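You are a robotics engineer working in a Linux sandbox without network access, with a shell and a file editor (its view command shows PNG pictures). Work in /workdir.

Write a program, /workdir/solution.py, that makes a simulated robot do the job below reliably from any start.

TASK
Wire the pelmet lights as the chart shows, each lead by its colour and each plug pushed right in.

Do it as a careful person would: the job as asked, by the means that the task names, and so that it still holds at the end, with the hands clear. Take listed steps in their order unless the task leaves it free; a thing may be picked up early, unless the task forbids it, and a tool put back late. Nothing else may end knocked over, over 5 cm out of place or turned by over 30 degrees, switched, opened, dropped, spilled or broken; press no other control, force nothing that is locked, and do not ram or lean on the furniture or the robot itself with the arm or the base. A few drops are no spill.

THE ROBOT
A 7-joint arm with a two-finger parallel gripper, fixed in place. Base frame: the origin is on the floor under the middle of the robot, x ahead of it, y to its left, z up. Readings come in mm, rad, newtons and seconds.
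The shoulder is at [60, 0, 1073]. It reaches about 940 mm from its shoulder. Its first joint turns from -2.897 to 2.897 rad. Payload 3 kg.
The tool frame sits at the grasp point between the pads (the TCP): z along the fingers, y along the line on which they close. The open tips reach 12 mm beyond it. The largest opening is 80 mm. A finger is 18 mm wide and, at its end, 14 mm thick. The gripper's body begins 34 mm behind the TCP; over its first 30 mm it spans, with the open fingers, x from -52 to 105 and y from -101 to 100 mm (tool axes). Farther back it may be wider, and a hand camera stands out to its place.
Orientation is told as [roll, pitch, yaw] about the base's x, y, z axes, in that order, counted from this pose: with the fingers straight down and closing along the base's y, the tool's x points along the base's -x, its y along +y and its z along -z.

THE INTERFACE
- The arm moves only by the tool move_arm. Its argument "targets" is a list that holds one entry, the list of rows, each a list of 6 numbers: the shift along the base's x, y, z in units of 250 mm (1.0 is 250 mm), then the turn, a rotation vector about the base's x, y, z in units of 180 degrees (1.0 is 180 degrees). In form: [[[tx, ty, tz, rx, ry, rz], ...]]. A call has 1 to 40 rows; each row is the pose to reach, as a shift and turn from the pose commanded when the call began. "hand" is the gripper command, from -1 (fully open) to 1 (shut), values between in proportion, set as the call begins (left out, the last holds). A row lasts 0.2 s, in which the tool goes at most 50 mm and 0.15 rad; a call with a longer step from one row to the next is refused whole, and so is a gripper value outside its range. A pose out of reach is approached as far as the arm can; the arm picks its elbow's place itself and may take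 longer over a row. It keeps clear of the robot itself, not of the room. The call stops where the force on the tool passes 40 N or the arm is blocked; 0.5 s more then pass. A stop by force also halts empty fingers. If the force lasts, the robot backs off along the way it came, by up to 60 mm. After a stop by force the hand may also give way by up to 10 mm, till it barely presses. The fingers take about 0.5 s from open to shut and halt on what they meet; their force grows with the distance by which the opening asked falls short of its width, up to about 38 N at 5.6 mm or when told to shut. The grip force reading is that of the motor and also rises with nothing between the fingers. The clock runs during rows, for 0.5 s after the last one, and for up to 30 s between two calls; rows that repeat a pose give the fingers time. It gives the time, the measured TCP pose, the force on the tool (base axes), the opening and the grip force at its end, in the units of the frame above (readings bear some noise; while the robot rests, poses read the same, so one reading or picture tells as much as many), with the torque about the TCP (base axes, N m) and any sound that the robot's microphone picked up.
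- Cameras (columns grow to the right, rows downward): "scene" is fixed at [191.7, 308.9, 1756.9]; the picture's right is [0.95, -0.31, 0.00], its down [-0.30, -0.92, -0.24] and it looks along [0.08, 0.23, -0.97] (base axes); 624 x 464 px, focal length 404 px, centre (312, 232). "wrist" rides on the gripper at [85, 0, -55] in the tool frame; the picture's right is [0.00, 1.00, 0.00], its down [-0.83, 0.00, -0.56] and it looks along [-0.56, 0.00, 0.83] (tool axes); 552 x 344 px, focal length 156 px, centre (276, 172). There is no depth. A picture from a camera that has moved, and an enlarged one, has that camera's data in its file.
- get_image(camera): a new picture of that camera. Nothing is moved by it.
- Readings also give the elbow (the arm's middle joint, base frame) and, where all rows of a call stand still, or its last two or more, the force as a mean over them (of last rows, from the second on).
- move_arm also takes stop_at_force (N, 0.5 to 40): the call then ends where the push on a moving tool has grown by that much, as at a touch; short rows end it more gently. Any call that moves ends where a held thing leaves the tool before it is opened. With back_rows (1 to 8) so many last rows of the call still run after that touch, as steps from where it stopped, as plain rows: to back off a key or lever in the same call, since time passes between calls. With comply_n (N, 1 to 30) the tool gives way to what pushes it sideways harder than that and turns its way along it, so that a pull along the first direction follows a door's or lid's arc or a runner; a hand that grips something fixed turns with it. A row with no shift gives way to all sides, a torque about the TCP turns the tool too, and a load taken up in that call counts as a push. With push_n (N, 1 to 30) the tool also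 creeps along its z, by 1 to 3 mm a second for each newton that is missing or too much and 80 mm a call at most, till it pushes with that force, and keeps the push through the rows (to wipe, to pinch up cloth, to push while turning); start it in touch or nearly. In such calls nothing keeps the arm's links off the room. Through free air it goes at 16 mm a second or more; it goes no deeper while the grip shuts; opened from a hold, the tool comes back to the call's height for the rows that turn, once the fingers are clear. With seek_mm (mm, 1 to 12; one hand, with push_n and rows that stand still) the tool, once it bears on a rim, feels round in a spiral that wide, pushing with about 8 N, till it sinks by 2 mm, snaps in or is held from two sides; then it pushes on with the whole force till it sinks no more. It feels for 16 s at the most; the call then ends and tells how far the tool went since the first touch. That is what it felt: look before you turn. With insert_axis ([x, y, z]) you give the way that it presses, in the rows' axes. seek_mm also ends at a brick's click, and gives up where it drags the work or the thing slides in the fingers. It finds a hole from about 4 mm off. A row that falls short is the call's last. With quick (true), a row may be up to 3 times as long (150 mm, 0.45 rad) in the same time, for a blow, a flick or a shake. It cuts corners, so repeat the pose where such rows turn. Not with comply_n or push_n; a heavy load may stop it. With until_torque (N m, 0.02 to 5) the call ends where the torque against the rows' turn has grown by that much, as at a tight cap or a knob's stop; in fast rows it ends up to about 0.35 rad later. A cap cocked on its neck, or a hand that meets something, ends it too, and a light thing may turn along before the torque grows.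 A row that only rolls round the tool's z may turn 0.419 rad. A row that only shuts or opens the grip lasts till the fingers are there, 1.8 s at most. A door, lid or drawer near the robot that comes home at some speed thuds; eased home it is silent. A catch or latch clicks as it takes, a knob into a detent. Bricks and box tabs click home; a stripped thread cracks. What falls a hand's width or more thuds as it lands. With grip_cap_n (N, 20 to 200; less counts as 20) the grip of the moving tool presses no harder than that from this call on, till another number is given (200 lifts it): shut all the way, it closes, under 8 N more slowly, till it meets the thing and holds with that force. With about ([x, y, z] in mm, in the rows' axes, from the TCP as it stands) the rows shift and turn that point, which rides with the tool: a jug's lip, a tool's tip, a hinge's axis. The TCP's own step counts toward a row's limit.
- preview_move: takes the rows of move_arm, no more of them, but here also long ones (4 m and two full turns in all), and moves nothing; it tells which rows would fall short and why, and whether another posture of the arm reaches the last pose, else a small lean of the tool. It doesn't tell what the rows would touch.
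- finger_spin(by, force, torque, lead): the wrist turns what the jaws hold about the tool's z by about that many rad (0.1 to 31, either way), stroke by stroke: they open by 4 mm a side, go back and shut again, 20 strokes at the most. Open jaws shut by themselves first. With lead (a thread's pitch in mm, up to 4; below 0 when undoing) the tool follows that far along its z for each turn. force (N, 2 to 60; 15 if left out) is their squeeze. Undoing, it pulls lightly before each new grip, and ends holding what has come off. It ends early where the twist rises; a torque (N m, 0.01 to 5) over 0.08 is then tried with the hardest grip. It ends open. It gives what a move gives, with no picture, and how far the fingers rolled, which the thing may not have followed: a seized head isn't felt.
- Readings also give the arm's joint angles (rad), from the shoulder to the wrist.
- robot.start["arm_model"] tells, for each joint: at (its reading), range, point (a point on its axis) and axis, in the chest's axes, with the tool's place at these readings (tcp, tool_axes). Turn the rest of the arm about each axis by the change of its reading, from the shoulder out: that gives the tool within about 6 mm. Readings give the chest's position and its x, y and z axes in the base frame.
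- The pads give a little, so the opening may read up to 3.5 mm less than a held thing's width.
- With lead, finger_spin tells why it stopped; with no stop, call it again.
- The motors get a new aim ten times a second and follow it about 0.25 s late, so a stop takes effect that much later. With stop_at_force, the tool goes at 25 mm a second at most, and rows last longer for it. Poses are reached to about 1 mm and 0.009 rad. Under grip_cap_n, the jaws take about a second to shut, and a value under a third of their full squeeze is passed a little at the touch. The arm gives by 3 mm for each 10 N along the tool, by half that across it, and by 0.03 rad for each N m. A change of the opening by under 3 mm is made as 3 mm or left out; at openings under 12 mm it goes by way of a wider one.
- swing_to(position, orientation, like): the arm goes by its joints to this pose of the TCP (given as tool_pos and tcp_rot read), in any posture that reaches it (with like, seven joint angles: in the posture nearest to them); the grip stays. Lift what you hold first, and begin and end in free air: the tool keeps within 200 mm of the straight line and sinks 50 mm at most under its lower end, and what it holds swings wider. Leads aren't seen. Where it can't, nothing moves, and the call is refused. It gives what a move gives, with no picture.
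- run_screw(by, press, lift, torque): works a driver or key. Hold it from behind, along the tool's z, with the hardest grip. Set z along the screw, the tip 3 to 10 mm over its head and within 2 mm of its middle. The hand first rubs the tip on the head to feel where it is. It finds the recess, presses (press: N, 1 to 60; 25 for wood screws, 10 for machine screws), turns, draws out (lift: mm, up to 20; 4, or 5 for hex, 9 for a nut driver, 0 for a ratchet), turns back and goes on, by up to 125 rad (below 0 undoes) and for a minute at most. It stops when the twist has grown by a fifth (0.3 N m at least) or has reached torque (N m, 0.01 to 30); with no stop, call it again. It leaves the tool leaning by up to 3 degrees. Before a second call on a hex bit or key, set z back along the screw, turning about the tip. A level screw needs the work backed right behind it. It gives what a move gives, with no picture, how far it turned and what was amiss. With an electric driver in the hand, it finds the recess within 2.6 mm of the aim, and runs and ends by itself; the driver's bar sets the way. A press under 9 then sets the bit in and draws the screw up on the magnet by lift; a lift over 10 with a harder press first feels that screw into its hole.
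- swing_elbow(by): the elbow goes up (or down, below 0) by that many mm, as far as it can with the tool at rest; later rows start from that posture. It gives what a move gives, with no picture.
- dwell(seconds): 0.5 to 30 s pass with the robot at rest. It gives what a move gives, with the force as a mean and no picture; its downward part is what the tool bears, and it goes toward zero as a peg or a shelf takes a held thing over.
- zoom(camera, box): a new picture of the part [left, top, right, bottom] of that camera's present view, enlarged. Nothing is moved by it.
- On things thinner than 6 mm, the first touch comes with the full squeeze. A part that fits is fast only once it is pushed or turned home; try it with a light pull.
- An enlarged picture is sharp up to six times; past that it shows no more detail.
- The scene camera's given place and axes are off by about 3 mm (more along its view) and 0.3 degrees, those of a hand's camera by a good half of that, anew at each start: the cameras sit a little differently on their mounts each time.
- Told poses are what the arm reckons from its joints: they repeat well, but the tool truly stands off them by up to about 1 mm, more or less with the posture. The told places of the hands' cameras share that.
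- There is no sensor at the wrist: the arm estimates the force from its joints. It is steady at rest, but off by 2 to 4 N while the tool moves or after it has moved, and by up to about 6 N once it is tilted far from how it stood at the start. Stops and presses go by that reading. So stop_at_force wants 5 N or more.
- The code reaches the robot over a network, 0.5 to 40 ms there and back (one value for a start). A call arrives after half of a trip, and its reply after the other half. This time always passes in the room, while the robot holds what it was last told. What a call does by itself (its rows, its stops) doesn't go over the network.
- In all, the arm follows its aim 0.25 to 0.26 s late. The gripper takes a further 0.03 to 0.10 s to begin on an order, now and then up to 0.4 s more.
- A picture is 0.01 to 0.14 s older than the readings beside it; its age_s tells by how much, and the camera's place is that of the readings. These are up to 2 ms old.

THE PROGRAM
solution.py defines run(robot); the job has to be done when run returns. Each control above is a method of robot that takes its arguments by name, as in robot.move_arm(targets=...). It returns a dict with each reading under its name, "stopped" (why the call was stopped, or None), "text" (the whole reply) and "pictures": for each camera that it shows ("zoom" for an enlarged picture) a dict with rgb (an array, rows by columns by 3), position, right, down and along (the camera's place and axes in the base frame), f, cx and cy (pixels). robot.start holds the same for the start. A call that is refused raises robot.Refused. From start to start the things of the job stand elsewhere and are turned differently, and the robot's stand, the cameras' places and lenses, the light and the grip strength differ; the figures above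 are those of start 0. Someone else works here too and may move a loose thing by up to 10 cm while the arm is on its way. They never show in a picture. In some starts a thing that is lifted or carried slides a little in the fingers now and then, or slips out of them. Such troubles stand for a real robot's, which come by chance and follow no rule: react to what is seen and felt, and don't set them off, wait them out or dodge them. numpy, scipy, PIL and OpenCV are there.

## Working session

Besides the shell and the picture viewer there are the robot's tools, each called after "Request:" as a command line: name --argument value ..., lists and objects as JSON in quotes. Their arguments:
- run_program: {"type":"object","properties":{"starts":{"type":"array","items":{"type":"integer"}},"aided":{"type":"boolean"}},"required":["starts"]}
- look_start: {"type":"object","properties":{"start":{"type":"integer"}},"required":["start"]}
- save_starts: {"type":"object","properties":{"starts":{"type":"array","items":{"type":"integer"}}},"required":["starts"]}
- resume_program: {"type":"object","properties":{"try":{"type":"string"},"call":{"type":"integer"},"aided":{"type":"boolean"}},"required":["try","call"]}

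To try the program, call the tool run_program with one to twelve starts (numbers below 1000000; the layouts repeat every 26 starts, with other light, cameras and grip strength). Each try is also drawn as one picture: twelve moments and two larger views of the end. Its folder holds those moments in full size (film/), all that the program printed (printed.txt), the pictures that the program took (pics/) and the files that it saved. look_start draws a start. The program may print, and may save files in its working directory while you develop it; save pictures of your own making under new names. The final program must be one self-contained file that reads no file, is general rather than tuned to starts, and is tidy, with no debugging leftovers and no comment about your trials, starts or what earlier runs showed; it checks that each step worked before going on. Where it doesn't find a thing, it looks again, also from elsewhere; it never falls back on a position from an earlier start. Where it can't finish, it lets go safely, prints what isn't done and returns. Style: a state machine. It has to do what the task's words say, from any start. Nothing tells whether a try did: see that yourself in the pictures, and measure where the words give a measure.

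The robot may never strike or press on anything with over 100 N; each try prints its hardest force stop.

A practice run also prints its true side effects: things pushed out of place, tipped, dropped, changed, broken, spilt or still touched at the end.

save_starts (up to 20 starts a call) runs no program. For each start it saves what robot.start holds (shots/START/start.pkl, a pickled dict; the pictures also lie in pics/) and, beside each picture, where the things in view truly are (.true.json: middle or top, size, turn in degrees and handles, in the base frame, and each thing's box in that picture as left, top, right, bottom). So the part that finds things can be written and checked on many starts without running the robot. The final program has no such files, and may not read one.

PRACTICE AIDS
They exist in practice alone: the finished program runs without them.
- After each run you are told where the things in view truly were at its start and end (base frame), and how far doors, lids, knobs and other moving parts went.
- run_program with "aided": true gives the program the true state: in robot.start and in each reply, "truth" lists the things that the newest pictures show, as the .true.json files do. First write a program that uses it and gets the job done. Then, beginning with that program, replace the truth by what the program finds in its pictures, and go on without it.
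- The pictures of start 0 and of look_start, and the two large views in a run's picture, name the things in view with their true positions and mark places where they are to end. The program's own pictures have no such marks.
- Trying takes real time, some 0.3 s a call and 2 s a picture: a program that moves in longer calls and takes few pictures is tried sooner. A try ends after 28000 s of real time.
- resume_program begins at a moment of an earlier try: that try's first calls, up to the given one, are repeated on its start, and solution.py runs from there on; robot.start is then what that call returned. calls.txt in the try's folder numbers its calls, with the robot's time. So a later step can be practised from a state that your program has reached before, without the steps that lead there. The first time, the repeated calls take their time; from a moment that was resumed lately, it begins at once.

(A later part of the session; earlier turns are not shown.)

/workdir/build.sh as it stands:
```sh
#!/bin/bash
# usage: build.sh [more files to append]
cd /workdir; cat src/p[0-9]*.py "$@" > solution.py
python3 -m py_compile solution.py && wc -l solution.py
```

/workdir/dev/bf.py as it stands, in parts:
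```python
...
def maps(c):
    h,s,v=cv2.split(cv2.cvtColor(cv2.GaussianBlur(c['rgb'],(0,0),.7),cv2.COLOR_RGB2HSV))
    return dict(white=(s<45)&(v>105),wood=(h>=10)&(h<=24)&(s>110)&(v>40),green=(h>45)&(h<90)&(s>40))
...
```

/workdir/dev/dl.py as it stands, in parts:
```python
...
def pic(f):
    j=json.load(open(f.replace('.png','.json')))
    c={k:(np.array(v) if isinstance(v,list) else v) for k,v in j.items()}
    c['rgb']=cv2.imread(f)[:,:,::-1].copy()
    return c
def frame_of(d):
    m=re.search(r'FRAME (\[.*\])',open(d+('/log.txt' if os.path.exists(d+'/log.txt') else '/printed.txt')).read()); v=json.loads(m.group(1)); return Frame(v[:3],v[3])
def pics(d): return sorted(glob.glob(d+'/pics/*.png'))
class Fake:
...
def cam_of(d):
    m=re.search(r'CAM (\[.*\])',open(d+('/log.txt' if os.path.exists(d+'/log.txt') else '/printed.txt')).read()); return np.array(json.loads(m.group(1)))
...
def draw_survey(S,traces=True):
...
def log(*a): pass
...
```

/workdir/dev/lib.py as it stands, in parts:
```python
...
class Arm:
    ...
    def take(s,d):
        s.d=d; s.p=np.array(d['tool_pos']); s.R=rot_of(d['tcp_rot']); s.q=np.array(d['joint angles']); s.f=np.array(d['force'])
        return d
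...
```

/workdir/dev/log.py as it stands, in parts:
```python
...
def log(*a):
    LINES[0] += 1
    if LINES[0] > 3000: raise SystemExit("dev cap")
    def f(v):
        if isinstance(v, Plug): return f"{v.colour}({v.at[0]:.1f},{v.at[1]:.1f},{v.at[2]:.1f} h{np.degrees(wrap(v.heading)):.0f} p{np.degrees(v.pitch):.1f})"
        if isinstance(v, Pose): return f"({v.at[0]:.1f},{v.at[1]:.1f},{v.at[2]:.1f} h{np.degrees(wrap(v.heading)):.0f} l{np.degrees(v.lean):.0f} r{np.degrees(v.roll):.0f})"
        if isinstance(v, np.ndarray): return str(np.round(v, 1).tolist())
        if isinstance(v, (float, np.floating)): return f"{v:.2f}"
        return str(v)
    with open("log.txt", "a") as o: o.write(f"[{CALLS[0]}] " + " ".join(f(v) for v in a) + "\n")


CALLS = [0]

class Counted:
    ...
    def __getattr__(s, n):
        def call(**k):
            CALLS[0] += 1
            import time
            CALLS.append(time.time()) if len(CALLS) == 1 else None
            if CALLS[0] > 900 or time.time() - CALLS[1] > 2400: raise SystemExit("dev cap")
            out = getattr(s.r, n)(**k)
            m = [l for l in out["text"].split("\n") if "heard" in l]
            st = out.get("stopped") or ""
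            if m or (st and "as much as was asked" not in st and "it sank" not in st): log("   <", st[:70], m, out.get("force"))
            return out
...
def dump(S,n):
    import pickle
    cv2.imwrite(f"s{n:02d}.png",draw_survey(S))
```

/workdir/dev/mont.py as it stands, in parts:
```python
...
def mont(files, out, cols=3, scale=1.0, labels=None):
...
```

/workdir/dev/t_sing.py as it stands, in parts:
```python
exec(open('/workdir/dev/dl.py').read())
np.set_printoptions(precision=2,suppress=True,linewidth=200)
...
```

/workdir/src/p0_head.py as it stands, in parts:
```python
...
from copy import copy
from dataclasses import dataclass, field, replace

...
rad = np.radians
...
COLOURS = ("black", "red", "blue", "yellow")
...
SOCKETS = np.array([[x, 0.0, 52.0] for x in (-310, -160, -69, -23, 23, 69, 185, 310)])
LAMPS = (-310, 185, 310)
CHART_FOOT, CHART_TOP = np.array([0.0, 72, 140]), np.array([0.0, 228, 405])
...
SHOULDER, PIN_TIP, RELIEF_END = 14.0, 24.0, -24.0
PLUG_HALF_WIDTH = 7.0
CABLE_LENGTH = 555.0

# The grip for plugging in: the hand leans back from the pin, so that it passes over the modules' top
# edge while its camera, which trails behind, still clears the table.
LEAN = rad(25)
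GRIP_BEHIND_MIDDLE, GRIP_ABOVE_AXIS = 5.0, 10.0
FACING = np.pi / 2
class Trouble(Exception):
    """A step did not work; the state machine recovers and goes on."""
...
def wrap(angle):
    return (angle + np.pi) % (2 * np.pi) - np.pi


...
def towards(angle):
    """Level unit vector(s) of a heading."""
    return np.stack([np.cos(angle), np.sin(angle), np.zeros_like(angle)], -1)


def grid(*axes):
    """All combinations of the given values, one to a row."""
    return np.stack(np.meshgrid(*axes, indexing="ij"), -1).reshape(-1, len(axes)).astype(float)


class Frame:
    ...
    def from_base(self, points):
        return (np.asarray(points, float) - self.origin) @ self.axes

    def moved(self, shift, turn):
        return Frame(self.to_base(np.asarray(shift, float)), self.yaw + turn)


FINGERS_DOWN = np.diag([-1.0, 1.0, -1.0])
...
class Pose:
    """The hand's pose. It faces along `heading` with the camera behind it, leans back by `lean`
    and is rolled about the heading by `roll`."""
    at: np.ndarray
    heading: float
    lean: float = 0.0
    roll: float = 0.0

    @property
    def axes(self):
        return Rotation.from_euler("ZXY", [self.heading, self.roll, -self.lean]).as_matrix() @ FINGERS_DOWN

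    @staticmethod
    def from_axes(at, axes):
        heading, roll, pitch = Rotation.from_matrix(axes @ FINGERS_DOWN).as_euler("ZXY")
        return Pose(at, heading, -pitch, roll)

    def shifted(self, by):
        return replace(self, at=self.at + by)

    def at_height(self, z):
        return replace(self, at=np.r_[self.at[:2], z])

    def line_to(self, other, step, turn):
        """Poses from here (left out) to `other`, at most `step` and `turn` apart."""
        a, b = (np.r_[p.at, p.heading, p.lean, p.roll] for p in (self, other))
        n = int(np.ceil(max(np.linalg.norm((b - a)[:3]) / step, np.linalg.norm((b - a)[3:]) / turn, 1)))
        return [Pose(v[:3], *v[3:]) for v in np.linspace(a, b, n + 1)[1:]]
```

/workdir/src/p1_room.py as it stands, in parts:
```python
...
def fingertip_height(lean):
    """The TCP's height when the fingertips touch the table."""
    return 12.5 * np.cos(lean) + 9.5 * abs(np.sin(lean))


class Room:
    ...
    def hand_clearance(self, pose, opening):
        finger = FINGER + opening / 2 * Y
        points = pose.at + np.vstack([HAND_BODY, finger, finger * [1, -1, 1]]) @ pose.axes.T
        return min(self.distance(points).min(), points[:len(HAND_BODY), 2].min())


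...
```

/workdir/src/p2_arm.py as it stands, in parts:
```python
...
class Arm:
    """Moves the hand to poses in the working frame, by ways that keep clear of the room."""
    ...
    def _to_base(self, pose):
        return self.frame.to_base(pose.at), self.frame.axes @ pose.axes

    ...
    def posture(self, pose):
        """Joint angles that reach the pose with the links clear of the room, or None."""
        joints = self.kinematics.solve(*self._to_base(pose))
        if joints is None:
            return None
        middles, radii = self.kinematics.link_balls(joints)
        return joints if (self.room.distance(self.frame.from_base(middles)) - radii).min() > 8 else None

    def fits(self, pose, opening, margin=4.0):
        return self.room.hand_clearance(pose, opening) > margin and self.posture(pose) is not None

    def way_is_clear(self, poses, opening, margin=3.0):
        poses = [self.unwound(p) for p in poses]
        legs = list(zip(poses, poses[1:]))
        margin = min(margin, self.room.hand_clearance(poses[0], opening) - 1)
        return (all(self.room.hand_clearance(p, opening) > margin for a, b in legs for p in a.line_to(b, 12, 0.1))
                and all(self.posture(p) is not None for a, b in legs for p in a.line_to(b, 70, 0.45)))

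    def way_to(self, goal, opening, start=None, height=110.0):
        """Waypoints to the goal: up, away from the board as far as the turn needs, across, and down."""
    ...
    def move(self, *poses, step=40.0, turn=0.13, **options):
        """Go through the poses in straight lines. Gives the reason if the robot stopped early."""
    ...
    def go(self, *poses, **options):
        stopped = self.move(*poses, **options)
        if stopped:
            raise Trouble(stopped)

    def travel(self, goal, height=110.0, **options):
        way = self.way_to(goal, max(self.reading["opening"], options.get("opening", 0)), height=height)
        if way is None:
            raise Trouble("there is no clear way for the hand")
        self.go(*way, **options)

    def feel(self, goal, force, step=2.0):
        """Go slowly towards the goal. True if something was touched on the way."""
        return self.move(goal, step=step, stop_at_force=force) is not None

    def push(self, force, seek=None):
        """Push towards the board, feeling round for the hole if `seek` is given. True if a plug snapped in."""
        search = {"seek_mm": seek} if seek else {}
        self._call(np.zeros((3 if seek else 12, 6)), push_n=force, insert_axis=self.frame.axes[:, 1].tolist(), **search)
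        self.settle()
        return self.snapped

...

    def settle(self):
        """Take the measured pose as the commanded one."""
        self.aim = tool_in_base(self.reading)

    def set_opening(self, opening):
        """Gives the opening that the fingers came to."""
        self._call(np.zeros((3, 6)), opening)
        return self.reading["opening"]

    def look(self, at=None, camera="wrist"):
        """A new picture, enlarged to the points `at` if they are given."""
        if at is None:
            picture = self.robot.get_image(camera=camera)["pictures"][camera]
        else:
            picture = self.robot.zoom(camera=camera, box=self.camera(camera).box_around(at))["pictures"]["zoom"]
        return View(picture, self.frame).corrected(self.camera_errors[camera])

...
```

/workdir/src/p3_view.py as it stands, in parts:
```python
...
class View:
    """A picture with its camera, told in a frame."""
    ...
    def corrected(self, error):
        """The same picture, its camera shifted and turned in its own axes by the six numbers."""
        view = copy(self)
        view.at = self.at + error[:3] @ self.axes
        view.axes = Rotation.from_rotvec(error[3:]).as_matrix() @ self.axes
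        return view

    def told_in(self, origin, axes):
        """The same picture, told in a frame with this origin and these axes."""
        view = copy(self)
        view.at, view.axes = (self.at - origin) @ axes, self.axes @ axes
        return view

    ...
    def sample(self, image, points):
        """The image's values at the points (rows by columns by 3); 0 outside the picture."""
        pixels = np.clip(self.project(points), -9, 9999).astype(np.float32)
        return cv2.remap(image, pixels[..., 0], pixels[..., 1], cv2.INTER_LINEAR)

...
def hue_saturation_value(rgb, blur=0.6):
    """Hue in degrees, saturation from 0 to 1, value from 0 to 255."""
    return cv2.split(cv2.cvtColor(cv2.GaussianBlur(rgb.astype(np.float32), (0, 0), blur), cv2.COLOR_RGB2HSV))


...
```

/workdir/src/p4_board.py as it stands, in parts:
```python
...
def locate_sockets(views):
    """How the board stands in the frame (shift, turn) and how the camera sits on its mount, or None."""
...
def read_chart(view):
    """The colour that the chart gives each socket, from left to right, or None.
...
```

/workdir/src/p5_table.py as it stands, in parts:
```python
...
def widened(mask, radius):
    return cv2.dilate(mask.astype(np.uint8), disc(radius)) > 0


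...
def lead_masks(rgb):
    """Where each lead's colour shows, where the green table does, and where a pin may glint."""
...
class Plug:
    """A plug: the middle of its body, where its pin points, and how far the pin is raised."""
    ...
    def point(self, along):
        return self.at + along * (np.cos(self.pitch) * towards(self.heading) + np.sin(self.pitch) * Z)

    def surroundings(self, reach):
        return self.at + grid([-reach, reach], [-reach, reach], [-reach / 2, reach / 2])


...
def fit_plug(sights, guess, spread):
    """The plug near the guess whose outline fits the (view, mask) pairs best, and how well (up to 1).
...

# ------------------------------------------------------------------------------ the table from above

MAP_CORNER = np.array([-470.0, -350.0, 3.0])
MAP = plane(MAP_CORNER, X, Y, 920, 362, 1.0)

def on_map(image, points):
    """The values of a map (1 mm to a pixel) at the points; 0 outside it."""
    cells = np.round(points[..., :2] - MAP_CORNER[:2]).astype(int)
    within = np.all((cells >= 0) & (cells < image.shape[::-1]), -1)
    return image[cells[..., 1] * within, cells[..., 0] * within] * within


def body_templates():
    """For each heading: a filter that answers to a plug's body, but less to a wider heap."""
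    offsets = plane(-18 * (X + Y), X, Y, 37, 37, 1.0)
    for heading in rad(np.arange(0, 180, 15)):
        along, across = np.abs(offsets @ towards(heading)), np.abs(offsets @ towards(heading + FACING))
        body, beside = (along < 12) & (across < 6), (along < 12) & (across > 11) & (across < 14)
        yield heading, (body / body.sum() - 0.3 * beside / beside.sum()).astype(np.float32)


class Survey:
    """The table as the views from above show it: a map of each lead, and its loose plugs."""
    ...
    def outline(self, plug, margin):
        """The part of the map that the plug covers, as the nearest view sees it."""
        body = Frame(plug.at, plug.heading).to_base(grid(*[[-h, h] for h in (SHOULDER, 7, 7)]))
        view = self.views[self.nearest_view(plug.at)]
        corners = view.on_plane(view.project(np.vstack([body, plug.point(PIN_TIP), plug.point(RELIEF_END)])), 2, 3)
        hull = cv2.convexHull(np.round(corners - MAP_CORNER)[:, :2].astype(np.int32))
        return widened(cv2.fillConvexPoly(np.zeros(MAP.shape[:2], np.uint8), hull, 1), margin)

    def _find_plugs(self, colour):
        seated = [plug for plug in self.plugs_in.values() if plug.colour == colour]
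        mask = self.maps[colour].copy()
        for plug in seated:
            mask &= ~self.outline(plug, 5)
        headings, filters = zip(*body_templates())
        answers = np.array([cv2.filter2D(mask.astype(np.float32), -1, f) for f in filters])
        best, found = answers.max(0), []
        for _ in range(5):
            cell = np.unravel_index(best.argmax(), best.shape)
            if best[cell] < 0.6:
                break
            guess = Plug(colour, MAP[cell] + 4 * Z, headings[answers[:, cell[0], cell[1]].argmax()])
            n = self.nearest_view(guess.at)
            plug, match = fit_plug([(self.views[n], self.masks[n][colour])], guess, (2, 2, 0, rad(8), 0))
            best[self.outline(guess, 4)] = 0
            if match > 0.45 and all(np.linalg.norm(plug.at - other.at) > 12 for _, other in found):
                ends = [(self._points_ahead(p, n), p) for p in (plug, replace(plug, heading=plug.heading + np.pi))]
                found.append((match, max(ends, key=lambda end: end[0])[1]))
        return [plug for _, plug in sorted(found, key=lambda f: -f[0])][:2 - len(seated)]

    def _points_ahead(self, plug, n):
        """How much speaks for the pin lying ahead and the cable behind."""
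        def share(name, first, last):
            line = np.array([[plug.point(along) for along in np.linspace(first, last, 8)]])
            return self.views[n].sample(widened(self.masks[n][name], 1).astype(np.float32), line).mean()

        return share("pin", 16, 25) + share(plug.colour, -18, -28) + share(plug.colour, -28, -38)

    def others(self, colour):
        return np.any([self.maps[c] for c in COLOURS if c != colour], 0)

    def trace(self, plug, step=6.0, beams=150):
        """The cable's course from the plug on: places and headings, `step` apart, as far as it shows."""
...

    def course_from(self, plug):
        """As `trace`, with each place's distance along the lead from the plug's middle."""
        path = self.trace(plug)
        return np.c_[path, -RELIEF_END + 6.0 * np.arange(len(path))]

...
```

```bash
cd /workdir && mkdir -p old && cp -r src old/src_v1 && python3 - <<'E'
import re
def sub(f,a,b,cnt=1):
    s=open(f).read(); assert a in s,(f,a); open(f,'w').write(s.replace(a,b,cnt))
f='src/p0_head.py'
sub(f,"CABLE_LENGTH = 555.0\n","CABLE_LENGTH = 555.0\nLEAD_LENGTH = CABLE_LENGTH - 2 * RELIEF_END\n")
sub(f,"LAMPS = (-310","SEATS = SOCKETS - 1.7 * Z  # seen from above, a hole's dark mouth lies a little over its axis\nLAMPS = (-310")
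sub(f,"GRIP_BEHIND_MIDDLE, GRIP_ABOVE_AXIS = 5.0, 10.0","GRIP_BEHIND_MIDDLE, GRIP_ABOVE_AXIS = 5.0, 9.5")
f='src/p2_arm.py'
s=open(f).read()
a=s.index("    def push(self"); b=s.index("    @property\n    def snapped")
s=s[:a]+s[b:]
s=s.replace('''    def settle(self):''','''    @property
    def contorted(self):
        """Near its stretched pose the wrist can flip over, which leaves its joints little room."""
        joints = self.reading["joint angles"]
        return abs(joints[4]) > 1.5 and joints[5] < 0.1 or abs(joints[2]) > 1.3

    def swing(self, pose):
        """Go to the pose by the joints, into the usual posture. For free air only."""
        (at, axes), joints = self._to_base(pose), self.posture(pose)
        if joints is None:
            raise Trouble("the pose is out of reach")
        turn = Rotation.from_matrix(axes @ FINGERS_DOWN).as_euler("xyz")
        self.reading = self.robot.swing_to(position=at.tolist(), orientation=turn.tolist(), like=joints.tolist())
        self.settle()

    def settle(self):''')
open(f,'w').write(s)

f='src/p5_table.py'
s=open(f).read()
a=s.index("    def _points_ahead(self"); b=s.index("    def others(self")
s=s[:a]+s[b:]
s=s.replace('''                ends = [(self._points_ahead(p, n), p) for p in (plug, replace(plug, heading=plug.heading + np.pi))]
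                found.append((match, max(ends, key=lambda end: end[0])[1]))
''','''                plug, sure = right_way_round(plug, self.views[n], self.masks[n])
                found.append((match + 0.1 * sure, plug))
''')
s=s.replace('''

# ------------------------------------------------------------------------------ the table from above
''','''

def right_way_round(plug, view, masks):
    """The plug with its pin ahead and its cable behind, and how plainly these show (up to 3)."""
    def share(name, end, first, last):
        line = np.array([[end.point(along) for along in np.linspace(first, last, 8)]])
        reach = round(1.5 * view.focal / np.linalg.norm(view.at - end.at))
        return view.sample(widened(masks[name], reach).astype(np.float32), line).mean()

    ends = [plug, replace(plug, heading=plug.heading + np.pi)]
    signs = [share("pin", end, 16, 25) + share(end.colour, end, -18, -28) + share(end.colour, end, -28, -38)
             for end in ends]
    return ends[np.argmax(signs)], abs(signs[0] - signs[1])


# ------------------------------------------------------------------------------ the table from above
''')
a=s.index("    def course_from(self")
s=s[:a]+'''    def seated(self, colour):
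        return [plug for plug in self.plugs_in.values() if plug.colour == colour]

    def courses(self, colour):
        """The lead's course from each loose end on, as far as it lies on the table.

        Gives the end's plug (None if it is hidden) and rows of a place, the heading away from that
        plug, and the distance from it along the lead.
        """
        def measured(path, unseen=0.0):
            course = np.c_[path, unseen - RELIEF_END + 6.0 * np.arange(len(path))]
            return course[course[:, 4] < LEAD_LENGTH - 170]

        plugs, seated = self.plugs[colour], self.seated(colour)
        courses = [(plug, measured(self.trace(plug))) for plug in plugs]
        if len(plugs) + len(seated) < 2 and self.maps[colour].any():
            middle = MAP[np.unravel_index((self.maps[colour] * self.edge_distance).argmax(), MAP.shape[:2])]
            starts = plugs + seated or [Plug(colour, middle - RELIEF_END * towards(a), a) for a in np.arange(0, 6, 0.5)]
            path = max((self.trace(start) for start in starts), key=len)[::-1] + [0, 0, 0, np.pi]
            course = measured(path, np.clip(CABLE_LENGTH - 6.0 * len(path), 0, 150))
            courses.append((None, course[:max(len(path) - 25, 0)] if seated else course))
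        return [(plug, course) for plug, course in courses if len(course) > 1]

    def lies_under(self, colour, others):
        """Whether one of the other leads hides a bit of this one."""
        if not self.plugs[colour] or not others:
            return False
        path = self.trace(self.plugs[colour][0])
        cuts = patches(path[:, :3], path[:, 3], np.arange(-5, 1), np.arange(-4, 5)).reshape(-1, 9, 3)
        cover = widened(np.any([self.maps[other] for other in others], 0), 2)
        return (~on_map(self.maps[colour], cuts).any(1) & on_map(cover, cuts[:, 4])).sum() >= 2
'''
s=s.replace('''        seated = [plug for plug in self.plugs_in.values() if plug.colour == colour]
        mask = self.maps''','''        seated = self.seated(colour)
        mask = self.maps''')
s=s.replace('''def body_templates():''','''def patches(at, heading, along, across):
    """For each place and heading, a patch of points (places by points by 3)."""
    offsets = grid(along, across)
    return (at[:, None] + offsets[:, :1] * towards(heading)[:, None]
            + offsets[:, 1:] * towards(heading + FACING)[:, None])


def body_templates():''')
open(f,'w').write(s)
E
cat > src/p6_plan.py <<'E'

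# ----------------------------------------------------------------------------------------- planning

HOVER = 70.0
STIFF_LENGTH = 66.0  # held this near its plug, a cable carries the plug without sagging much
TIP = np.array([GRIP_BEHIND_MIDDLE + PIN_TIP, 0, -GRIP_ABOVE_AXIS]) @ Pose(0, 0.0, LEAN).axes


@dataclass(frozen=True, eq=False)
class Grip:
    """A place to take hold of a lead: on the plug itself, or on the cable `slack` behind its middle.

    The hand faces the way the plug points, or with `reverse` the other way, and is turned from that
    by `twist`. The fingers turn the lead by that much as they shut.
    """
    colour: str
    pose: Pose
    opening: float
    twist: float
    reverse: bool
    plug: Plug = None
    slack: float = 0.0

    @property
    def to_plug(self):
        return self.pose.heading + np.pi * self.reverse

    @property
    def way_out(self):
        """The first shift after the fingers have shut, which brings the plug out from under the modules."""
        reach = self.pose.at[1] + (min(self.slack, STIFF_LENGTH) + PIN_TIP) * max(np.sin(self.to_plug), 0)
        return np.array([0, -np.clip(reach + 30, 0, 90), 8])


@dataclass(frozen=True, eq=False)
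class Plan:
    """A grip, the waypoints that lift and then carry the lead, and the socket, if it goes into one."""
    grip: Grip
    lift: list
    carry: list
    socket: int = None


def plug_grip(plug, twist=0.0, lean=LEAN, reverse=False):
    heading = plug.heading + twist + np.pi * reverse
    at = np.r_[(plug.at - GRIP_BEHIND_MIDDLE * lean / LEAN * towards(heading))[:2], fingertip_height(lean) + 1.2]
    return Grip(plug.colour, Pose(at, heading, lean), 24 + 28 * abs(np.sin(twist)), twist, reverse, plug)


def cable_grip(colour, place, twist, lean, reverse):
    """`place` is a row of a course."""
    heading = place[3] + np.pi + twist + np.pi * reverse
    at = np.r_[place[:2], fingertip_height(lean) + 1]
    opening = 12 + (4.5 + 18 * abs(np.sin(twist))) / np.cos(twist)
    return Grip(colour, Pose(at, heading, lean), opening, twist, reverse, slack=place[4])


def socket_pose(k, gap, lean=LEAN, roll=0.0, tip=TIP):
    """The hand's pose with the pin's tip `gap` before the socket; `tip` is told in the tool's axes."""
    pose = Pose(np.zeros(3), FACING, lean, roll)
    return pose.shifted(SEATS[k] - gap * Y - pose.axes @ tip)


def socket_roll(arm, k, lean=LEAN):
    """The least roll with which the hand reaches the socket, or None."""
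    for roll in rad([0, 7, -7, 14, -14, 20, -20, 26, -26]):
        poses = [socket_pose(k, gap, lean, roll).shifted(up * Z) for gap, up in ((-10, 0), (14, 0), (14, 50))]
        if all(arm.fits(pose, 26, 0) for pose in poses) and arm.posture(socket_pose(k, -20, lean, roll)) is not None:
            return roll
    return None


def aloft(at, height):
    """A pose for carrying. The higher it is, the more the hand leans back, which the arm's reach asks for."""
    return Pose(np.r_[at[:2], height], FACING, np.interp(height, [220, 600], [LEAN, rad(62)]))


def arc(spot, end, hang):
    """Points by which a lead that hangs over the spot is laid out from there, the hand going to `end`."""
    line = end - spot
    level, share = np.linalg.norm(line[:2]), np.linspace(0, 1, 6)[1:-1, None]
    angle, radius = share * np.arctan2(level, line[2]), 0.93 * hang * (1 - share) + np.linalg.norm(line) * share
    return spot + radius * (np.sin(angle) * line * [1, 1, 0] / level + np.cos(angle) * Z)


def distance_to(mask):
    return cv2.distanceTransform((~mask).astype(np.uint8), cv2.DIST_L2, 5)


def stroke(points, width):
    """The part of the map under a line through the points."""
    line = np.round(points[:, :2] - MAP_CORNER[:2]).astype(np.int32)
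    return cv2.polylines(np.zeros(MAP.shape[:2], np.uint8), [line], False, 1, width) > 0


class Planner:
    """Weighs the ways to take hold of a lead in a survey, and where to bring it.

    A lead that is dragged knots with the others. So it is lifted clear of the table, and its free plug
    is set down on a bare spot, before the held plug goes to its socket.
    """

    def __init__(self, arm, survey, tried):
        self.arm, self.survey, self.tried = arm, survey, tried
        self.leads = np.any([survey.maps[colour] for colour in COLOURS], 0)

    # Where to take hold

    def _used(self, at, heading):
        """How often the hand was near these poses already, to no good."""
        return sum((np.linalg.norm((at - p.at)[..., :2], axis=-1) < 20) * (0.6 + 0.4 * np.cos(heading - p.heading) ** 8)
                   for p in self.tried)

    def _grip_cost(self, grip, room):
        """0 where the fingers have ample room, above 1 where they would meet something."""
        wide = grip.opening / 2 + 15
        zone = patches(grip.pose.at[None], np.array([grip.pose.heading]),
                       np.linspace(-10, 10, 8) + 8 * np.sin(grip.pose.lean), np.linspace(-wide, wide, 25))
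        nearness = on_map(1 - np.minimum(room / 5, 1), zone)
        return nearness.max() + 20 * np.mean(nearness == 1) + self._used(grip.pose.at, grip.pose.heading)

    def _workable(self, grip):
        arm = self.arm
        return arm.fits(grip.pose, grip.opening, 5) and arm.way_to(grip.pose, grip.opening) is not None

    def _plug_grips(self, plug, twists, leans, ways):
        room = distance_to(self.leads & ~self.survey.outline(plug, 3) & ~stroke(self.survey.trace(plug)[:3], 10))
        grips = [plug_grip(plug, twist, lean, reverse) for twist in twists for lean in leans for reverse in ways]
        return [(self._grip_cost(grip, room) + abs(grip.twist), grip) for grip in grips]

    def grip_to_plug_in(self, colour, limit):
        """The cost of the best grip from which a plug can be plugged in, and that grip; or None."""
        grips = [g for plug in self.survey.plugs[colour]
                 for g in self._plug_grips(plug, rad([0, 12, -12, 24, -24, 33, -33]), [LEAN], [False])]
        return next((g for g in sorted(grips, key=lambda g: g[0]) if g[0] < limit and self._workable(g[1])), None)

    def grips_to_move(self, colour):
        """Grips near a loose end that the hand can make, the best first."""
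        leans, grips, own = rad([0, 25, -25]), [], widened(self.survey.maps[colour], 1)
        for plug, course in self.survey.courses(colour):
            if plug:
                grips += self._plug_grips(plug, rad([0, 18, -18, 35, -35]), leans, [False, True])
            for n in np.flatnonzero(on_map(own, course))[1::2]:
                room = distance_to(self.leads & ~stroke(course[max(n - 6, 0):n + 7], 11))
                for twist, lean, reverse in grid(rad([0, 20, -20, 38, -38, 55, -55]), leans, [0, 1]):
                    grip = cable_grip(colour, course[n], twist, lean, bool(reverse))
                    effort = 0.3 + grip.slack / 150 + 0.4 * (grip.slack > STIFF_LENGTH) + twist ** 2 + 0.2 * abs(lean)
                    inwards = np.sin(grip.to_plug) > np.sin(grip.to_plug - twist) + 0.1
                    grips.append((effort + 0.3 * inwards + self._grip_cost(grip, room), grip))
        return (grip for _, grip in sorted(grips, key=lambda g: g[0]) if self._workable(grip))

    # Where to set a plug down

    def _spots(self, lying, plugs, headings, costs, doubt):
        """The numbers of the spots from which a plug could be taken well, the best first.

        `lying` maps what is in the way, and the plug may come to lie about `doubt` from its spot.
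        """
        near = 1 - np.minimum(distance_to(lying) / 25, 1)
        crowd = on_map(near, patches(plugs, headings, *[np.linspace(-1, 1, 7) * (r + doubt) for r in (20, 28)]))
        rim = on_map(self.survey.edge_distance, plugs) - 45 - doubt
        costs = costs + crowd.max(1) + 4 * crowd.mean(1) + np.clip(-rim / 15, 0, None) + self._used(plugs, headings)
        for n in np.argsort(costs)[:min(np.isfinite(costs).sum(), 1500)]:
            poses = [plug_grip(Plug("", plugs[n], headings[n] + off)).pose for off in rad([0, -12, 12])]
            if all(self.arm.room.hand_clearance(pose, 30) > 18 + doubt / 2 for pose in poses) and all(
                    self.arm.posture(pose.shifted(up * Z)) is not None for pose in poses for up in (0, HOVER)):
                yield n

    # Whole plans

    def _lift(self, grip):
        """Waypoints that peel the lead off the table, as far as a plug of it that is in allows; or None."""
        seated, start = self.survey.seated(grip.colour), grip.pose.shifted(grip.way_out)
        middle = MAP[self.survey.maps[grip.colour]].mean(0)
        height = max(LEAD_LENGTH - grip.slack, grip.slack) + 35
        if seated:
            middle, height = np.array([0.65 * seated[0].at[0] + 0.35 * middle[0], -170]), 380 - 0.6 * grip.slack
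        for share in (1, 0.7, 0.4):
            over = np.array([share * np.clip(middle[0], -300, 300), np.clip(middle[1], -200, -150)])
            way = self.arm.way_to(aloft(over, min(height, 280)), 15, start=start, height=75)
            if way and self.arm.way_is_clear([way[-1], aloft(over, height)], 15):
                return [*way, aloft(over, height)]
        return None

    def plan_to_plug_in(self, grip, sockets):
        """The plan that brings the plug before one of the sockets, or None."""
        lift = self._lift(grip)
        for k in sorted(sockets, key=lambda k: -abs(SOCKETS[k, 0])):
            if lift is None or socket_roll(self.arm, k) is None:
                continue
            end = aloft(SOCKETS[k] - 90 * Y, 140)
            if self.survey.seated(grip.colour):
                return Plan(grip, lift, [end], k)
            plugs = grid(np.arange(-380, 401, 20), np.arange(-260, -109, 15), [7])
            line = plugs - end.at
            taut = np.linalg.norm(line, axis=1) / LEAD_LENGTH
            costs = np.where((taut > 0.6) & (taut < 0.92), 2 * np.abs(taut - 0.85), np.inf)
            spots = self._spots(self.survey.others(grip.colour), plugs, np.arctan2(line[:, 1], line[:, 0]), costs, 35)
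            for n in islice(spots, 12):
                points = [np.r_[plugs[n, :2], lift[-1].at[2]], *arc(plugs[n], end.at, LEAD_LENGTH)]
                carry = [*(aloft(point, point[2]) for point in points), end]
                if self.arm.way_is_clear([lift[-1], *carry], 15):
                    log("spot", plugs[n], taut[n])
                    return Plan(grip, lift, carry, k)
        return None

    def plan_to_move(self, grip, on_top):
        """The plan that lays the lead so that one of its plugs is easy to take, or None.

        A free lead that lies on top and is held near its plug is only shifted. Of any other free lead
        the longer end is laid out, and of a lead that is plugged in the loose end.
        """
        seated = self.survey.seated(grip.colour)
        shift = on_top and not seated and grip.slack <= STIFF_LENGTH
        far_end = not shift and not seated and grip.slack < LEAD_LENGTH / 2
        hang = LEAD_LENGTH - grip.slack if far_end else grip.slack
        lift = [] if shift else self._lift(grip)
        if lift is None:
            return None
        spots = grid(np.arange(-380, 401, 20), np.arange(-270, -89, 20), [7], rad(np.arange(0, 360, 15)))
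        plugs, headings = spots[:, :3], spots[:, 3]
        hands = plugs - hang * towards(headings)
        costs = np.where((on_map(self.survey.edge_distance, hands) > 20 + 40 * far_end) & (hands[:, 1] < -70), 0, np.inf)
        if shift:
            turn = np.abs(wrap(headings - grip.to_plug + grip.twist))
            costs += 0.5 * turn + np.linalg.norm(hands - grip.pose.at, axis=1) / 200
        for plug in seated:
            line = hands - plug.point(-100)
            taut = np.linalg.norm(line, axis=1) / (LEAD_LENGTH - grip.slack - 100)
            costs += np.where(taut < 0.9, 1 - taut + 0.5 * np.abs(wrap(headings - np.arctan2(*line.T[1::-1]))), np.inf)
        doubt = 0 if hang <= STIFF_LENGTH else 35
        for n in islice(self._spots(self.survey.others(grip.colour), plugs, headings, costs, doubt), 12):
            for lean in (grip.pose.lean, 0.0)[:1 + (grip.slack > 0)]:
                heading = headings[n] + np.pi * (grip.reverse != far_end)
                end = Pose(np.r_[hands[n, :2], fingertip_height(lean) + 2], heading, lean)
                carry = self._way_down(lift[-1] if lift else grip.pose.shifted(grip.way_out), plugs[n], end, hang)
                if carry:
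                    log("spot", plugs[n], np.degrees(headings[n]), "hang", hang, "shift", shift)
                    return Plan(grip, lift, carry)
        return None

    def _way_down(self, start, spot, end, hang):
        """Waypoints that set the plug on the spot and the hand at `end`, drawing the cable straight; or None."""
        if hang <= STIFF_LENGTH:
            down = [end.shifted(14 * Z + 0.3 * (spot - end.at) * [1, 1, 0]), end]
        else:
            points = [spot + (hang + 30) * Z, *arc(spot, end.at, hang)]
            down = [aloft(p, p[2]) if p[2] > 300 else replace(end, at=p + 15 * Z) for p in points] + [end]
        way = self.arm.way_to(down[0], 15, start=start, height=75)
        if way and self.arm.way_is_clear([*down, end.shifted(HOVER * Z)], 26):
            return way + down[1:]
        return None
E
cat > src/p7_hands.py <<'E'

# ------------------------------------------------------------------------------------ the handwork

STANDOFF = 10.0
HOME = SHOULDER - PIN_TIP
SNAG_FORCE = 15.0


def seated_plug(k, colour):
    return Plug(colour, SEATS[k] - (SHOULDER + 1) * Y, FACING)


class Hands:
    """Takes hold of leads, lays them down and plugs them in, checking each step."""

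    def __init__(self, arm):
        self.arm = arm

    def take(self, grip):
        self.arm.travel(grip.pose.shifted(HOVER * Z), opening=grip.opening)
        if grip.slack:
            self._take_cable(grip)
        else:
            self._take_plug(grip)

    def _take_plug(self, grip):
        """Look once more, for the plug may have been moved; then go down and shut on it."""
        arm = self.arm
        view = arm.look(grip.plug.surroundings(36))
        masks = lead_masks(view.rgb)
        plug, match = fit_plug([(view, masks[grip.colour])], grip.plug, (3, 3, 0, rad(6), 0))
        plug, sure = right_way_round(plug, view, masks)
        log("hover", plug, match, sure)
        pose = plug_grip(plug, grip.twist, grip.pose.lean, grip.reverse).pose
        if match < 0.5 or abs(wrap(plug.heading - grip.plug.heading)) > rad(25) or not arm.fits(pose, grip.opening, 1):
            raise Trouble(f"the {grip.colour} plug is not where it was seen")
        self._shut_at(pose, pose, 11.5, 15)

    def _take_cable(self, grip):
        """Look once more, go down till the fingertips touch the table, and shut."""
        arm, pose = self.arm, grip.pose
        spot = np.r_[pose.at[:2], 2.5]
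        across = spot + np.arange(-10, 10.1, 0.5)[:, None] * towards(pose.heading + FACING - grip.twist)
        view = arm.look(spot + grid([-36, 36], [-36, 36], [0]))
        cable = view.sample(lead_masks(view.rgb)[grip.colour].astype(np.float32), across[None])[0] > 0.5
        if cable.sum() < 4:
            raise Trouble(f"the {grip.colour} lead is not where it was seen")
        pose = replace(pose, at=np.r_[np.median(across[cable], 0)[:2], pose.at[2]])
        log("cable off by", pose.at - grip.pose.at)
        if not arm.fits(pose, grip.opening, 1):
            raise Trouble(f"the {grip.colour} lead lies too near the board")
        self._shut_at(pose, pose.shifted(-5 * Z), 0.8, 7)

    def _shut_at(self, pose, lowest, thinnest, thickest):
        arm = self.arm
        arm.go(pose.shifted(22 * Z))
        arm.feel(lowest, 7, 3)
        if arm.measured.at[2] > pose.at[2] + 2.5:
            raise Trouble("a finger came down on something")
        width = arm.set_opening(0)
        log("shut", width, arm.measured.at[2] - pose.at[2])
        if not thinnest < width < thickest:
            raise Trouble(f"the fingers shut to {width:.0f} mm, which is not what they were to hold")

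    def carry(self, plan):
        arm = self.arm
        arm.go(arm.pose.shifted(plan.grip.way_out), *plan.lift, stop_at_force=SNAG_FORCE)
        snap(arm, "lifted")
        if plan.socket is None:
            arm.go(*plan.carry[:-1], step=22)
            arm.feel(plan.carry[-1], 8, 4)
        else:
            arm.go(*plan.carry, step=22)
        snap(arm, "carried")

    def let_go(self):
        """Open the fingers and draw them straight back."""
        arm = self.arm
        arm.set_opening(max(24, arm.reading["opening"]))
        pose = arm.pose
        back = -pose.axes[:, 2] if pose.lean > 0 and pose.at[2] > 40 else Z
        arm.go(pose.shifted(35 * back), step=12)

    def _held_plug(self, colour):
        """How the plug sits in the fingers, seen against a module: its pin's tip in the tool's axes, and its pitch."""
        pose, level = self.arm.measured, Pose(0, 0.0, LEAN).axes
        axes = pose.axes @ level.T
        plug = Plug(colour, np.array([GRIP_BEHIND_MIDDLE, 0, -GRIP_ABOVE_AXIS]), 0.0)
        view = self.arm.look(pose.at + plug.surroundings(16) @ axes.T).told_in(pose.at, axes)
        _, saturation, value = hue_saturation_value(view.rgb)
        mask = (saturation > 0.4) | (value < 0.5 * np.percentile(value[saturation < 0.25], 80))
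        plug, match = fit_plug([(view, mask)], plug, (0, 0, 2, 0, rad(5)))
        log("held", plug, match, self.arm.reading["opening"])
        truth(self.arm, colour, axes)
        if self.arm.reading["opening"] < 11:
            raise Trouble(f"the {colour} plug has slipped")
        return plug.point(PIN_TIP) @ level, plug.pitch

    def plug_in(self, colour, k):
        """True once the plug has snapped in. If it won't, it is tried a little lower and higher."""
        arm, roll = self.arm, socket_roll(self.arm, k)
        for up in (0, -2.5, 2.5):
            viewpoint = socket_pose(k, STANDOFF, LEAN, roll).shifted(11 * Z)
            if up:
                arm.go(arm.pose.shifted(-18 * Y), viewpoint, step=5)
            else:
                arm.travel(viewpoint, step=22)
            tip, pitch = self._held_plug(colour)
            leans = [lean for lean in np.linspace(np.clip(LEAN - pitch, rad(19), rad(35)), LEAN, 4)
                     if arm.fits(socket_pose(k, HOME, lean, roll, tip), 26, 0)] + [LEAN]
            before = socket_pose(k, 6, leans[0], roll, tip).shifted(up * Z)
            arm.go(before, step=6)
            if self.press(before.shifted((20 - HOME) * Y), k, tip):
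                return True
        return False

    def press(self, goal, k, tip):
        for force in (22, 33):
            self.arm.feel(goal, force, 1.5)
            log("pressed", force, self.arm.snapped, self.arm.measured.at + self.arm.measured.axes @ tip - SEATS[k], self.arm.reading["joint angles"])
            if self.arm.snapped:
                return True
        return False
E
cat > src/p8_job.py <<'E'

# ------------------------------------------------------------------------------- the state machine

class Job:
    """Each state is a method that does one step and gives the next state."""

    MOST_SURVEYS, MOST_TROUBLES = 22, 10

    def __init__(self, robot):
        self.arm = Arm(robot)
        self.hands = Hands(self.arm)
        self.plugs_in = self.arm.room.plugs_in
        self.chart = self.table = self.plan = None
        self.surveys = self.troubles = 0
        self.tried = []
        self.attempts = dict.fromkeys(COLOURS, 0)

    def run(self):
        state = self.find_board
        while state:
            try:
                state = state()
            except (Trouble, self.arm.robot.Refused) as trouble:
                log("TROUBLE", trouble)
                self.troubles += 1
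                state = self.recover if self.troubles < self.MOST_TROUBLES else None

    def find_board(self):
        arm = self.arm
        frame, score = find_board(arm.look(camera="scene"))
        if score < 1.8:
            p = arm.pose
            bearing = arm.kinematics.bearing(p.at) + 0.8
            arm.go(p.at_height(1250), Pose(arm.kinematics.shoulder * [1, 1, 0] + 380 * towards(bearing) + 1250 * Z, p.heading + 0.8))
            frame, score = find_board(arm.look(camera="scene"))
        arm.frame = frame
        self.chart = read_chart(arm.look(CHART_SHEET[::100, ::124].reshape(-1, 3), "scene"))
        return self.measure_sockets

    def measure_sockets(self):
        arm, views = self.arm, []
        for x, y, z, turn, lean in ((-170, -130, 130, 0, 25), (-60, -150, 140, 55, 10), (-110, -120, 170, 0, -20),
                                    (110, -120, 170, 0, -20), (60, -150, 140, -55, 10), (170, -130, 130, 0, 25)):
            arm.travel(Pose(np.array([x, y, z], float), FACING + rad(turn), rad(lean)), height=140)
            views.append(arm.look())
        board, arm.camera_errors["wrist"] = locate_sockets(views)
        arm.frame = arm.frame.moved(board[:3], board[3])
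        log("FRAME", str([float(v) for v in (*arm.frame.origin, arm.frame.yaw)]))
        log("CAM", str(arm.camera_errors["wrist"].tolist()))
        log(self.chart)
        return self.survey

    def empty_sockets(self, colour):
        return [k for k, wanted in enumerate(self.chart) if wanted == colour and k not in self.plugs_in]

    def survey(self):
        arm, views = self.arm, []
        self.surveys += 1
        if self.surveys > self.MOST_SURVEYS:
            return None
        if arm.contorted:
            return self.straighten
        for x in np.array([200, 0, -200]) * np.sign(arm.pose.at[0] + 0.01):
            arm.travel(Pose(np.array([x, -122, 290.0]), FACING, rad(-15)))
            views.append(arm.look(np.r_[grid([x - 260, x + 260], [-335], [0]), grid([x], [10], [60])]))
        self.table = Survey(views, self.plugs_in)
        log("SURVEY", self.surveys, *[p for c in COLOURS for p in self.table.plugs[c]])
        dump(self.table, self.surveys)
        return self.choose if len(self.plugs_in) < len(SOCKETS) else None

    def straighten(self):
        arm = self.arm
        log("STRAIGHTEN", arm.reading["joint angles"])
        arm.move(Pose(np.r_[arm.pose.at[0], -150, 200], arm.pose.heading, rad(45)), step=20)
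        arm.swing(aloft(np.array([0, -200]), 330))
        return self.survey

    def choose(self):
        """Finish a begun lead first. Else take one that lies on top, those nearest the board first."""
        table, planner, options = self.table, Planner(self.arm, self.table, self.tried), []
        unfinished = [colour for colour in COLOURS if self.empty_sockets(colour)]
        for colour in unfinished:
            others = [other for other in COLOURS if other != colour]
            buried = table.lies_under(colour, [other for other in others if other in unfinished])
            nearness = np.mean([plug.at[1] for plug in table.plugs[colour]] or [0])
            rank = 3 * buried - 6 * len(table.seated(colour)) + 0.8 * self.attempts[colour] - nearness / 200
            found = planner.grip_to_plug_in(colour, 1.2 + 0.3 * self.attempts[colour])
            log("option", colour, "buried", buried, "rank", rank, "grip", found and found[0])
            if found:
                options.append((rank + 0.3 * found[0], colour, found[1]))
            options.append((rank + (2 if found else -1 if nearness > -110 else 1), colour, None))
        for _, colour, grip in sorted(options, key=lambda option: option[0]):
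            if grip:
                self.plan = planner.plan_to_plug_in(grip, self.empty_sockets(colour))
            else:
                on_top = not self.attempts[colour] and not table.lies_under(colour, [c for c in COLOURS if c != colour])
                plans = (planner.plan_to_move(grip, on_top) for grip in islice(planner.grips_to_move(colour), 6))
                self.plan = next(filter(None, plans), None)
            if self.plan:
                g = self.plan.grip
                log("PLAN", colour, g.pose, "slack", g.slack, "twist", np.degrees(g.twist), g.reverse, "to", self.plan.socket)
                return self.take
        log("nothing to do")
        return None

    def take(self):
        self.tried.append(self.plan.grip.pose)
        self.attempts[self.plan.grip.colour] += 1
        self.hands.take(self.plan.grip)
        return self.carry

    def carry(self):
        self.hands.carry(self.plan)
        return self.let_go if self.plan.socket is None else self.plug_in

    def plug_in(self):
        colour, k = self.plan.grip.colour, self.plan.socket
        if not self.hands.plug_in(colour, k):
            raise Trouble(f"the {colour} plug does not snap in")
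        self.plugs_in[k] = seated_plug(k, colour)
        self.attempts[colour] = 0
        self.tried.clear()
        return self.let_go

    def let_go(self):
        self.hands.let_go()
        return self.survey

    def recover(self):
        arm = self.arm
        if arm.pose.at[2] > 40 and arm.opening == 0 and arm.reading["opening"] > 0.8:
            if arm.pose.at[1] > -60:
                arm.move(arm.pose.shifted(-25 * Y), step=8)
            arm.travel(Pose(np.r_[arm.pose.at[0], -150, 22], FACING, LEAN), step=22)
        return self.let_go


def run(robot):
    Job(Counted(robot)).run()
E
sed -i 's/^from dataclasses import dataclass, field, replace/from dataclasses import dataclass, replace\nfrom itertools import islice/' src/p0_head.py
cat >> dev/log.py <<'E'


SNAPS=[True]
def snap(arm,name):
    if SNAPS[0]:
        im=arm.robot.get_image(camera="scene")["pictures"]["scene"]["rgb"]
        cv2.imwrite(f"c{CALLS[0]:03d}_{name}.jpg",im[:,:,::-1])
def truth(arm,colour,axes):
    m=arm.measured
    for t in arm.robot.last.get('truth',[]):
        if t['name']==colour+' plug' and np.linalg.norm(arm.frame.from_base(t['centre'])-m.at)<40:
            log("   truth",(arm.frame.from_base(t['centre'])-m.at)@axes)
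E
sed -i 's/            out = getattr(s.r, n)(\*\*k)/            out = s.last = getattr(s.r, n)(**k)/' dev/log.py
sed -i 's/if m or (st and "as much/if "out of reach" in out["text"]: log("   <", [l[:150] for l in out["text"].split("\\n") if "out of reach" in l or "joint angles" in l])\n            if m or (st and "as much/' dev/log.py
./build.sh dev/log.py
cat > dev/t_plan.py <<'E'
exec(open('/workdir/dev/dl.py').read())
exec(open('/workdir/dev/log.py').read().split('CALLS = [0]')[0].replace('with open("log.txt", "a") as o: o.write(f"[{CALLS[0]}] " + " ".join(f(v) for v in a) + "\\n")','print(*[f(v) for v in a])'))
def first_survey(d):
    i=int(d.split('start')[-1])%26; fr=frame_of(d)
    try: ce=cam_of(d)
    except: ce=np.zeros(6)
    V=[View(pic(f),fr).corrected(ce) for f in pics(d) if 'zoom' in f]
    V=[v for v in V if 250<v.at[2]<450][:3]
    return i,fr,V
for d in sys.argv[1:]:
    i,fr,V=first_survey(d)
    if len(V)<3: print(d,'no survey'); continue
    job=Job(Fake(i)); job.arm.frame=fr; job.chart=['blue','black','black','red','blue','yellow','red','yellow']
    t=time.time(); job.table=Survey(V,job.plugs_in); print('==',d); job.choose(); print('time',round(time.time()-t,1))
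E
python3 dev/t_plan.py runs/010_start* runs/012_start0 runs/012_start24 runs/012_start13 2>&1 | cut -c1-160
```

```text
1433 solution.py
== runs/010_start12
option black buried False rank 0.11 grip None
option red buried True rank 3.98 grip None
option blue buried False rank 1.10 grip 0.00
option yellow buried False rank 0.68 grip 0.00
spot [40.0, -130.0, 7.0] 15.00 hang 0.00 shift True
PLAN yellow (78.3,-113.8,13.7 h3 l0 r0) slack 0.00 twist 0.00 False to None
time 11.3
== runs/010_start14
option black buried True rank 3.29 grip None
option red buried False rank 1.08 grip None
option blue buried False rank 0.98 grip 0.00
option yellow buried False rank 0.17 grip None
spot [-100.0, -250.0, 7.0] 300.00 hang 0.00 shift True
PLAN red (-66.5,-238.0,13.7 h4 l0 r0) slack 0.00 twist 0.00 False to None
time 32.0
== runs/010_start19
option black buried True rank 3.18 grip None
option red buried False rank 1.03 grip 0.21
option blue buried False rank 0.63 grip 0.20
option yellow buried False rank 0.26 grip None
spot [-40.0, -130.0, 7.0] 15.00 hang 54.00 shift True
PLAN yellow (-116.8,-58.2,16.3 h109 l25 r0) slack 54.00 twist -55.00 True to None
time 8.8
== runs/010_start20
option black buried True rank 3.02 grip None
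option red buried False rank 0.96 grip None
option blue buried False rank 0.62 grip 0.00
option yellow buried False rank 0.27 grip None
spot [-40.0, -130.0, 7.0] 45.00 hang 0.00 shift True
PLAN yellow (-103.6,-79.6,16.5 h133 l25 r0) slack 0.00 twist -35.00 True to None
time 16.9
== runs/010_start23
option black buried False rank -0.00 grip None
option red buried False rank 1.03 grip 0.58
option blue buried False rank 1.05 grip 0.00
option yellow buried False rank 0.25 grip None
spot [80.0, -110.0, 7.0] 150.00 hang 66.00 shift True
PLAN black (143.6,-55.9,13.5 h107 l0 r0) slack 66.00 twist -38.00 False to None
time 15.1
runs/010_start3 no survey
== runs/010_start7
option black buried False rank 0.19 grip None
option red buried True rank 3.86 grip None
option blue buried False rank 0.42 grip 0.00
option yellow buried False rank 0.18 grip None
spot [-80.0, -110.0, 7.0] 30.00 hang 42.00 shift True
PLAN yellow (-193.7,-69.5,16.3 h44 l25 r0) slack 42.00 twist 20.00 False to None
time 15.3
== runs/010_start9
option black buried False rank 0.14 grip None
option red buried True rank 3.86 grip None
option blue buried False rank 1.08 grip 0.00
option yellow buried True rank 3.19 grip 0.58
spot [60.0, -90.0, 7.0] 135.00 hang 66.00 shift True
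PLAN black (185.2,-43.9,16.3 h110 l25 r0) slack 66.00 twist -55.00 False to None
time 15.5
== runs/012_start0
option black buried False rank 0.45 grip 0.00
option red buried True rank 3.99 grip 0.58
option blue buried False rank 1.24 grip 0.00
option yellow buried True rank 3.36 grip 0.21
spot [80.0, -130.0, 7.0] 165.00 hang 0.00 shift True
PLAN black (76.6,-112.7,13.7 h167 l0 r0) slack 0.00 twist 0.00 False to None
time 13.8
== runs/012_start24
option black buried False rank 0.15 grip None
option red buried True rank 3.95 grip 0.58
option blue buried False rank 1.06 grip 0.00
option yellow buried False rank 0.17 grip None
spot [200.0, -130.0, 7.0] 180.00 hang 66.00 shift True
PLAN black (213.1,-57.8,16.3 h50 l25 r0) slack 66.00 twist 55.00 True to None
time 12.4
== runs/012_start13
option black buried False rank 0.17 grip 0.58
option red buried False rank 1.20 grip None
option blue buried False rank 0.95 grip 0.00
option yellow buried False rank 0.41 grip 0.21
spot [80.0, -110.0, 7.0] 150.00 hang 0.00 shift True
PLAN black (114.9,-61.1,16.5 h119 l25 r0) slack 0.00 twist -35.00 False to None
time 18.6
```

```bash
cd /workdir && cat > dev/t_p2.py <<'E'
import sys; args=sys.argv[1:]; sys.argv=sys.argv[:1]
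exec(open('/workdir/dev/t_plan.py').read())
i,fr,V=first_survey('runs/012_start0')
job=Job(Fake(i)); arm=job.arm; arm.frame=fr; S=Survey(V,{}); P=Planner(arm,S,[])
for c in ('black','blue','yellow'):
    g=P.grip_to_plug_in(c,1.2)[1]
    L=P._lift(g); log(c,*(L or []))
for x in (100,200,300):
  for z in (280,400,500,640):
    print(x,z,[arm.posture(Pose(np.array([x,-170.,z]),FACING-rad(h),rad(l))) is not None for h in (0,30) for l in (25,45,62,75)])
ims=[]
for d in ('runs/012_start0','runs/010_start9','runs/010_start12','runs/010_start7'):
    i,fr,V=first_survey(d); S=Survey(V,{}); o=draw_survey(S,False); ims.append(o[:,:460]); 
    base=np.clip(V[np.argmin([v.at[0] for v in V])].sample(V[np.argmin([v.at[0] for v in V])].rgb,MAP)*1.5,0,255).astype(np.uint8)[::-1,:460,::-1]; ims.append(base)
mont(ims,'dev/m0.png',4,1.0)
E
python3 dev/t_p2.py
```

```text
black (81.5,-113.8,75.0 h167 l25 r0) (81.5,-113.8,75.0 h167 l25 r0) (192.0,-150.0,280.0 h90 l31 r0) (192.0,-150.0,280.0 h90 l31 r0) (192.0,-150.0,280.0 h90 l31 r0) (192.0,-150.0,638.0 h90 l62 r0)
blue (-17.7,-270.5,75.0 h-175 l25 r0) (-17.7,-270.5,75.0 h-175 l25 r0) (89.4,-200.0,280.0 h90 l31 r0) (89.4,-200.0,280.0 h90 l31 r0) (89.4,-200.0,280.0 h90 l31 r0) (89.4,-200.0,638.0 h90 l62 r0)
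yellow (-5.3,-97.4,75.0 h29 l25 r0) (-5.3,-97.4,75.0 h29 l25 r0) (-112.6,-150.0,280.0 h90 l31 r0) (-112.6,-150.0,280.0 h90 l31 r0) (-112.6,-150.0,280.0 h90 l31 r0) (-112.6,-150.0,638.0 h90 l62 r0)
100 280 [True, True, True, True, True, True, False, False]
100 400 [True, True, True, True, True, True, True, False]
100 500 [True, True, True, True, True, True, True, True]
100 640 [True, True, True, True, True, True, True, True]
200 280 [True, True, True, True, True, True, False, False]
200 400 [True, True, True, True, True, True, True, True]
200 500 [True, True, True, True, True, True, True, True]
200 640 [True, True, True, True, True, True, True, True]
300 280 [True, True, True, True, True, True, True, False]
300 400 [True, True, True, True, True, True, True, True]
300 500 [True, True, True, True, True, True, True, True]
300 640 [False, True, True, True, False, True, True, True]
```

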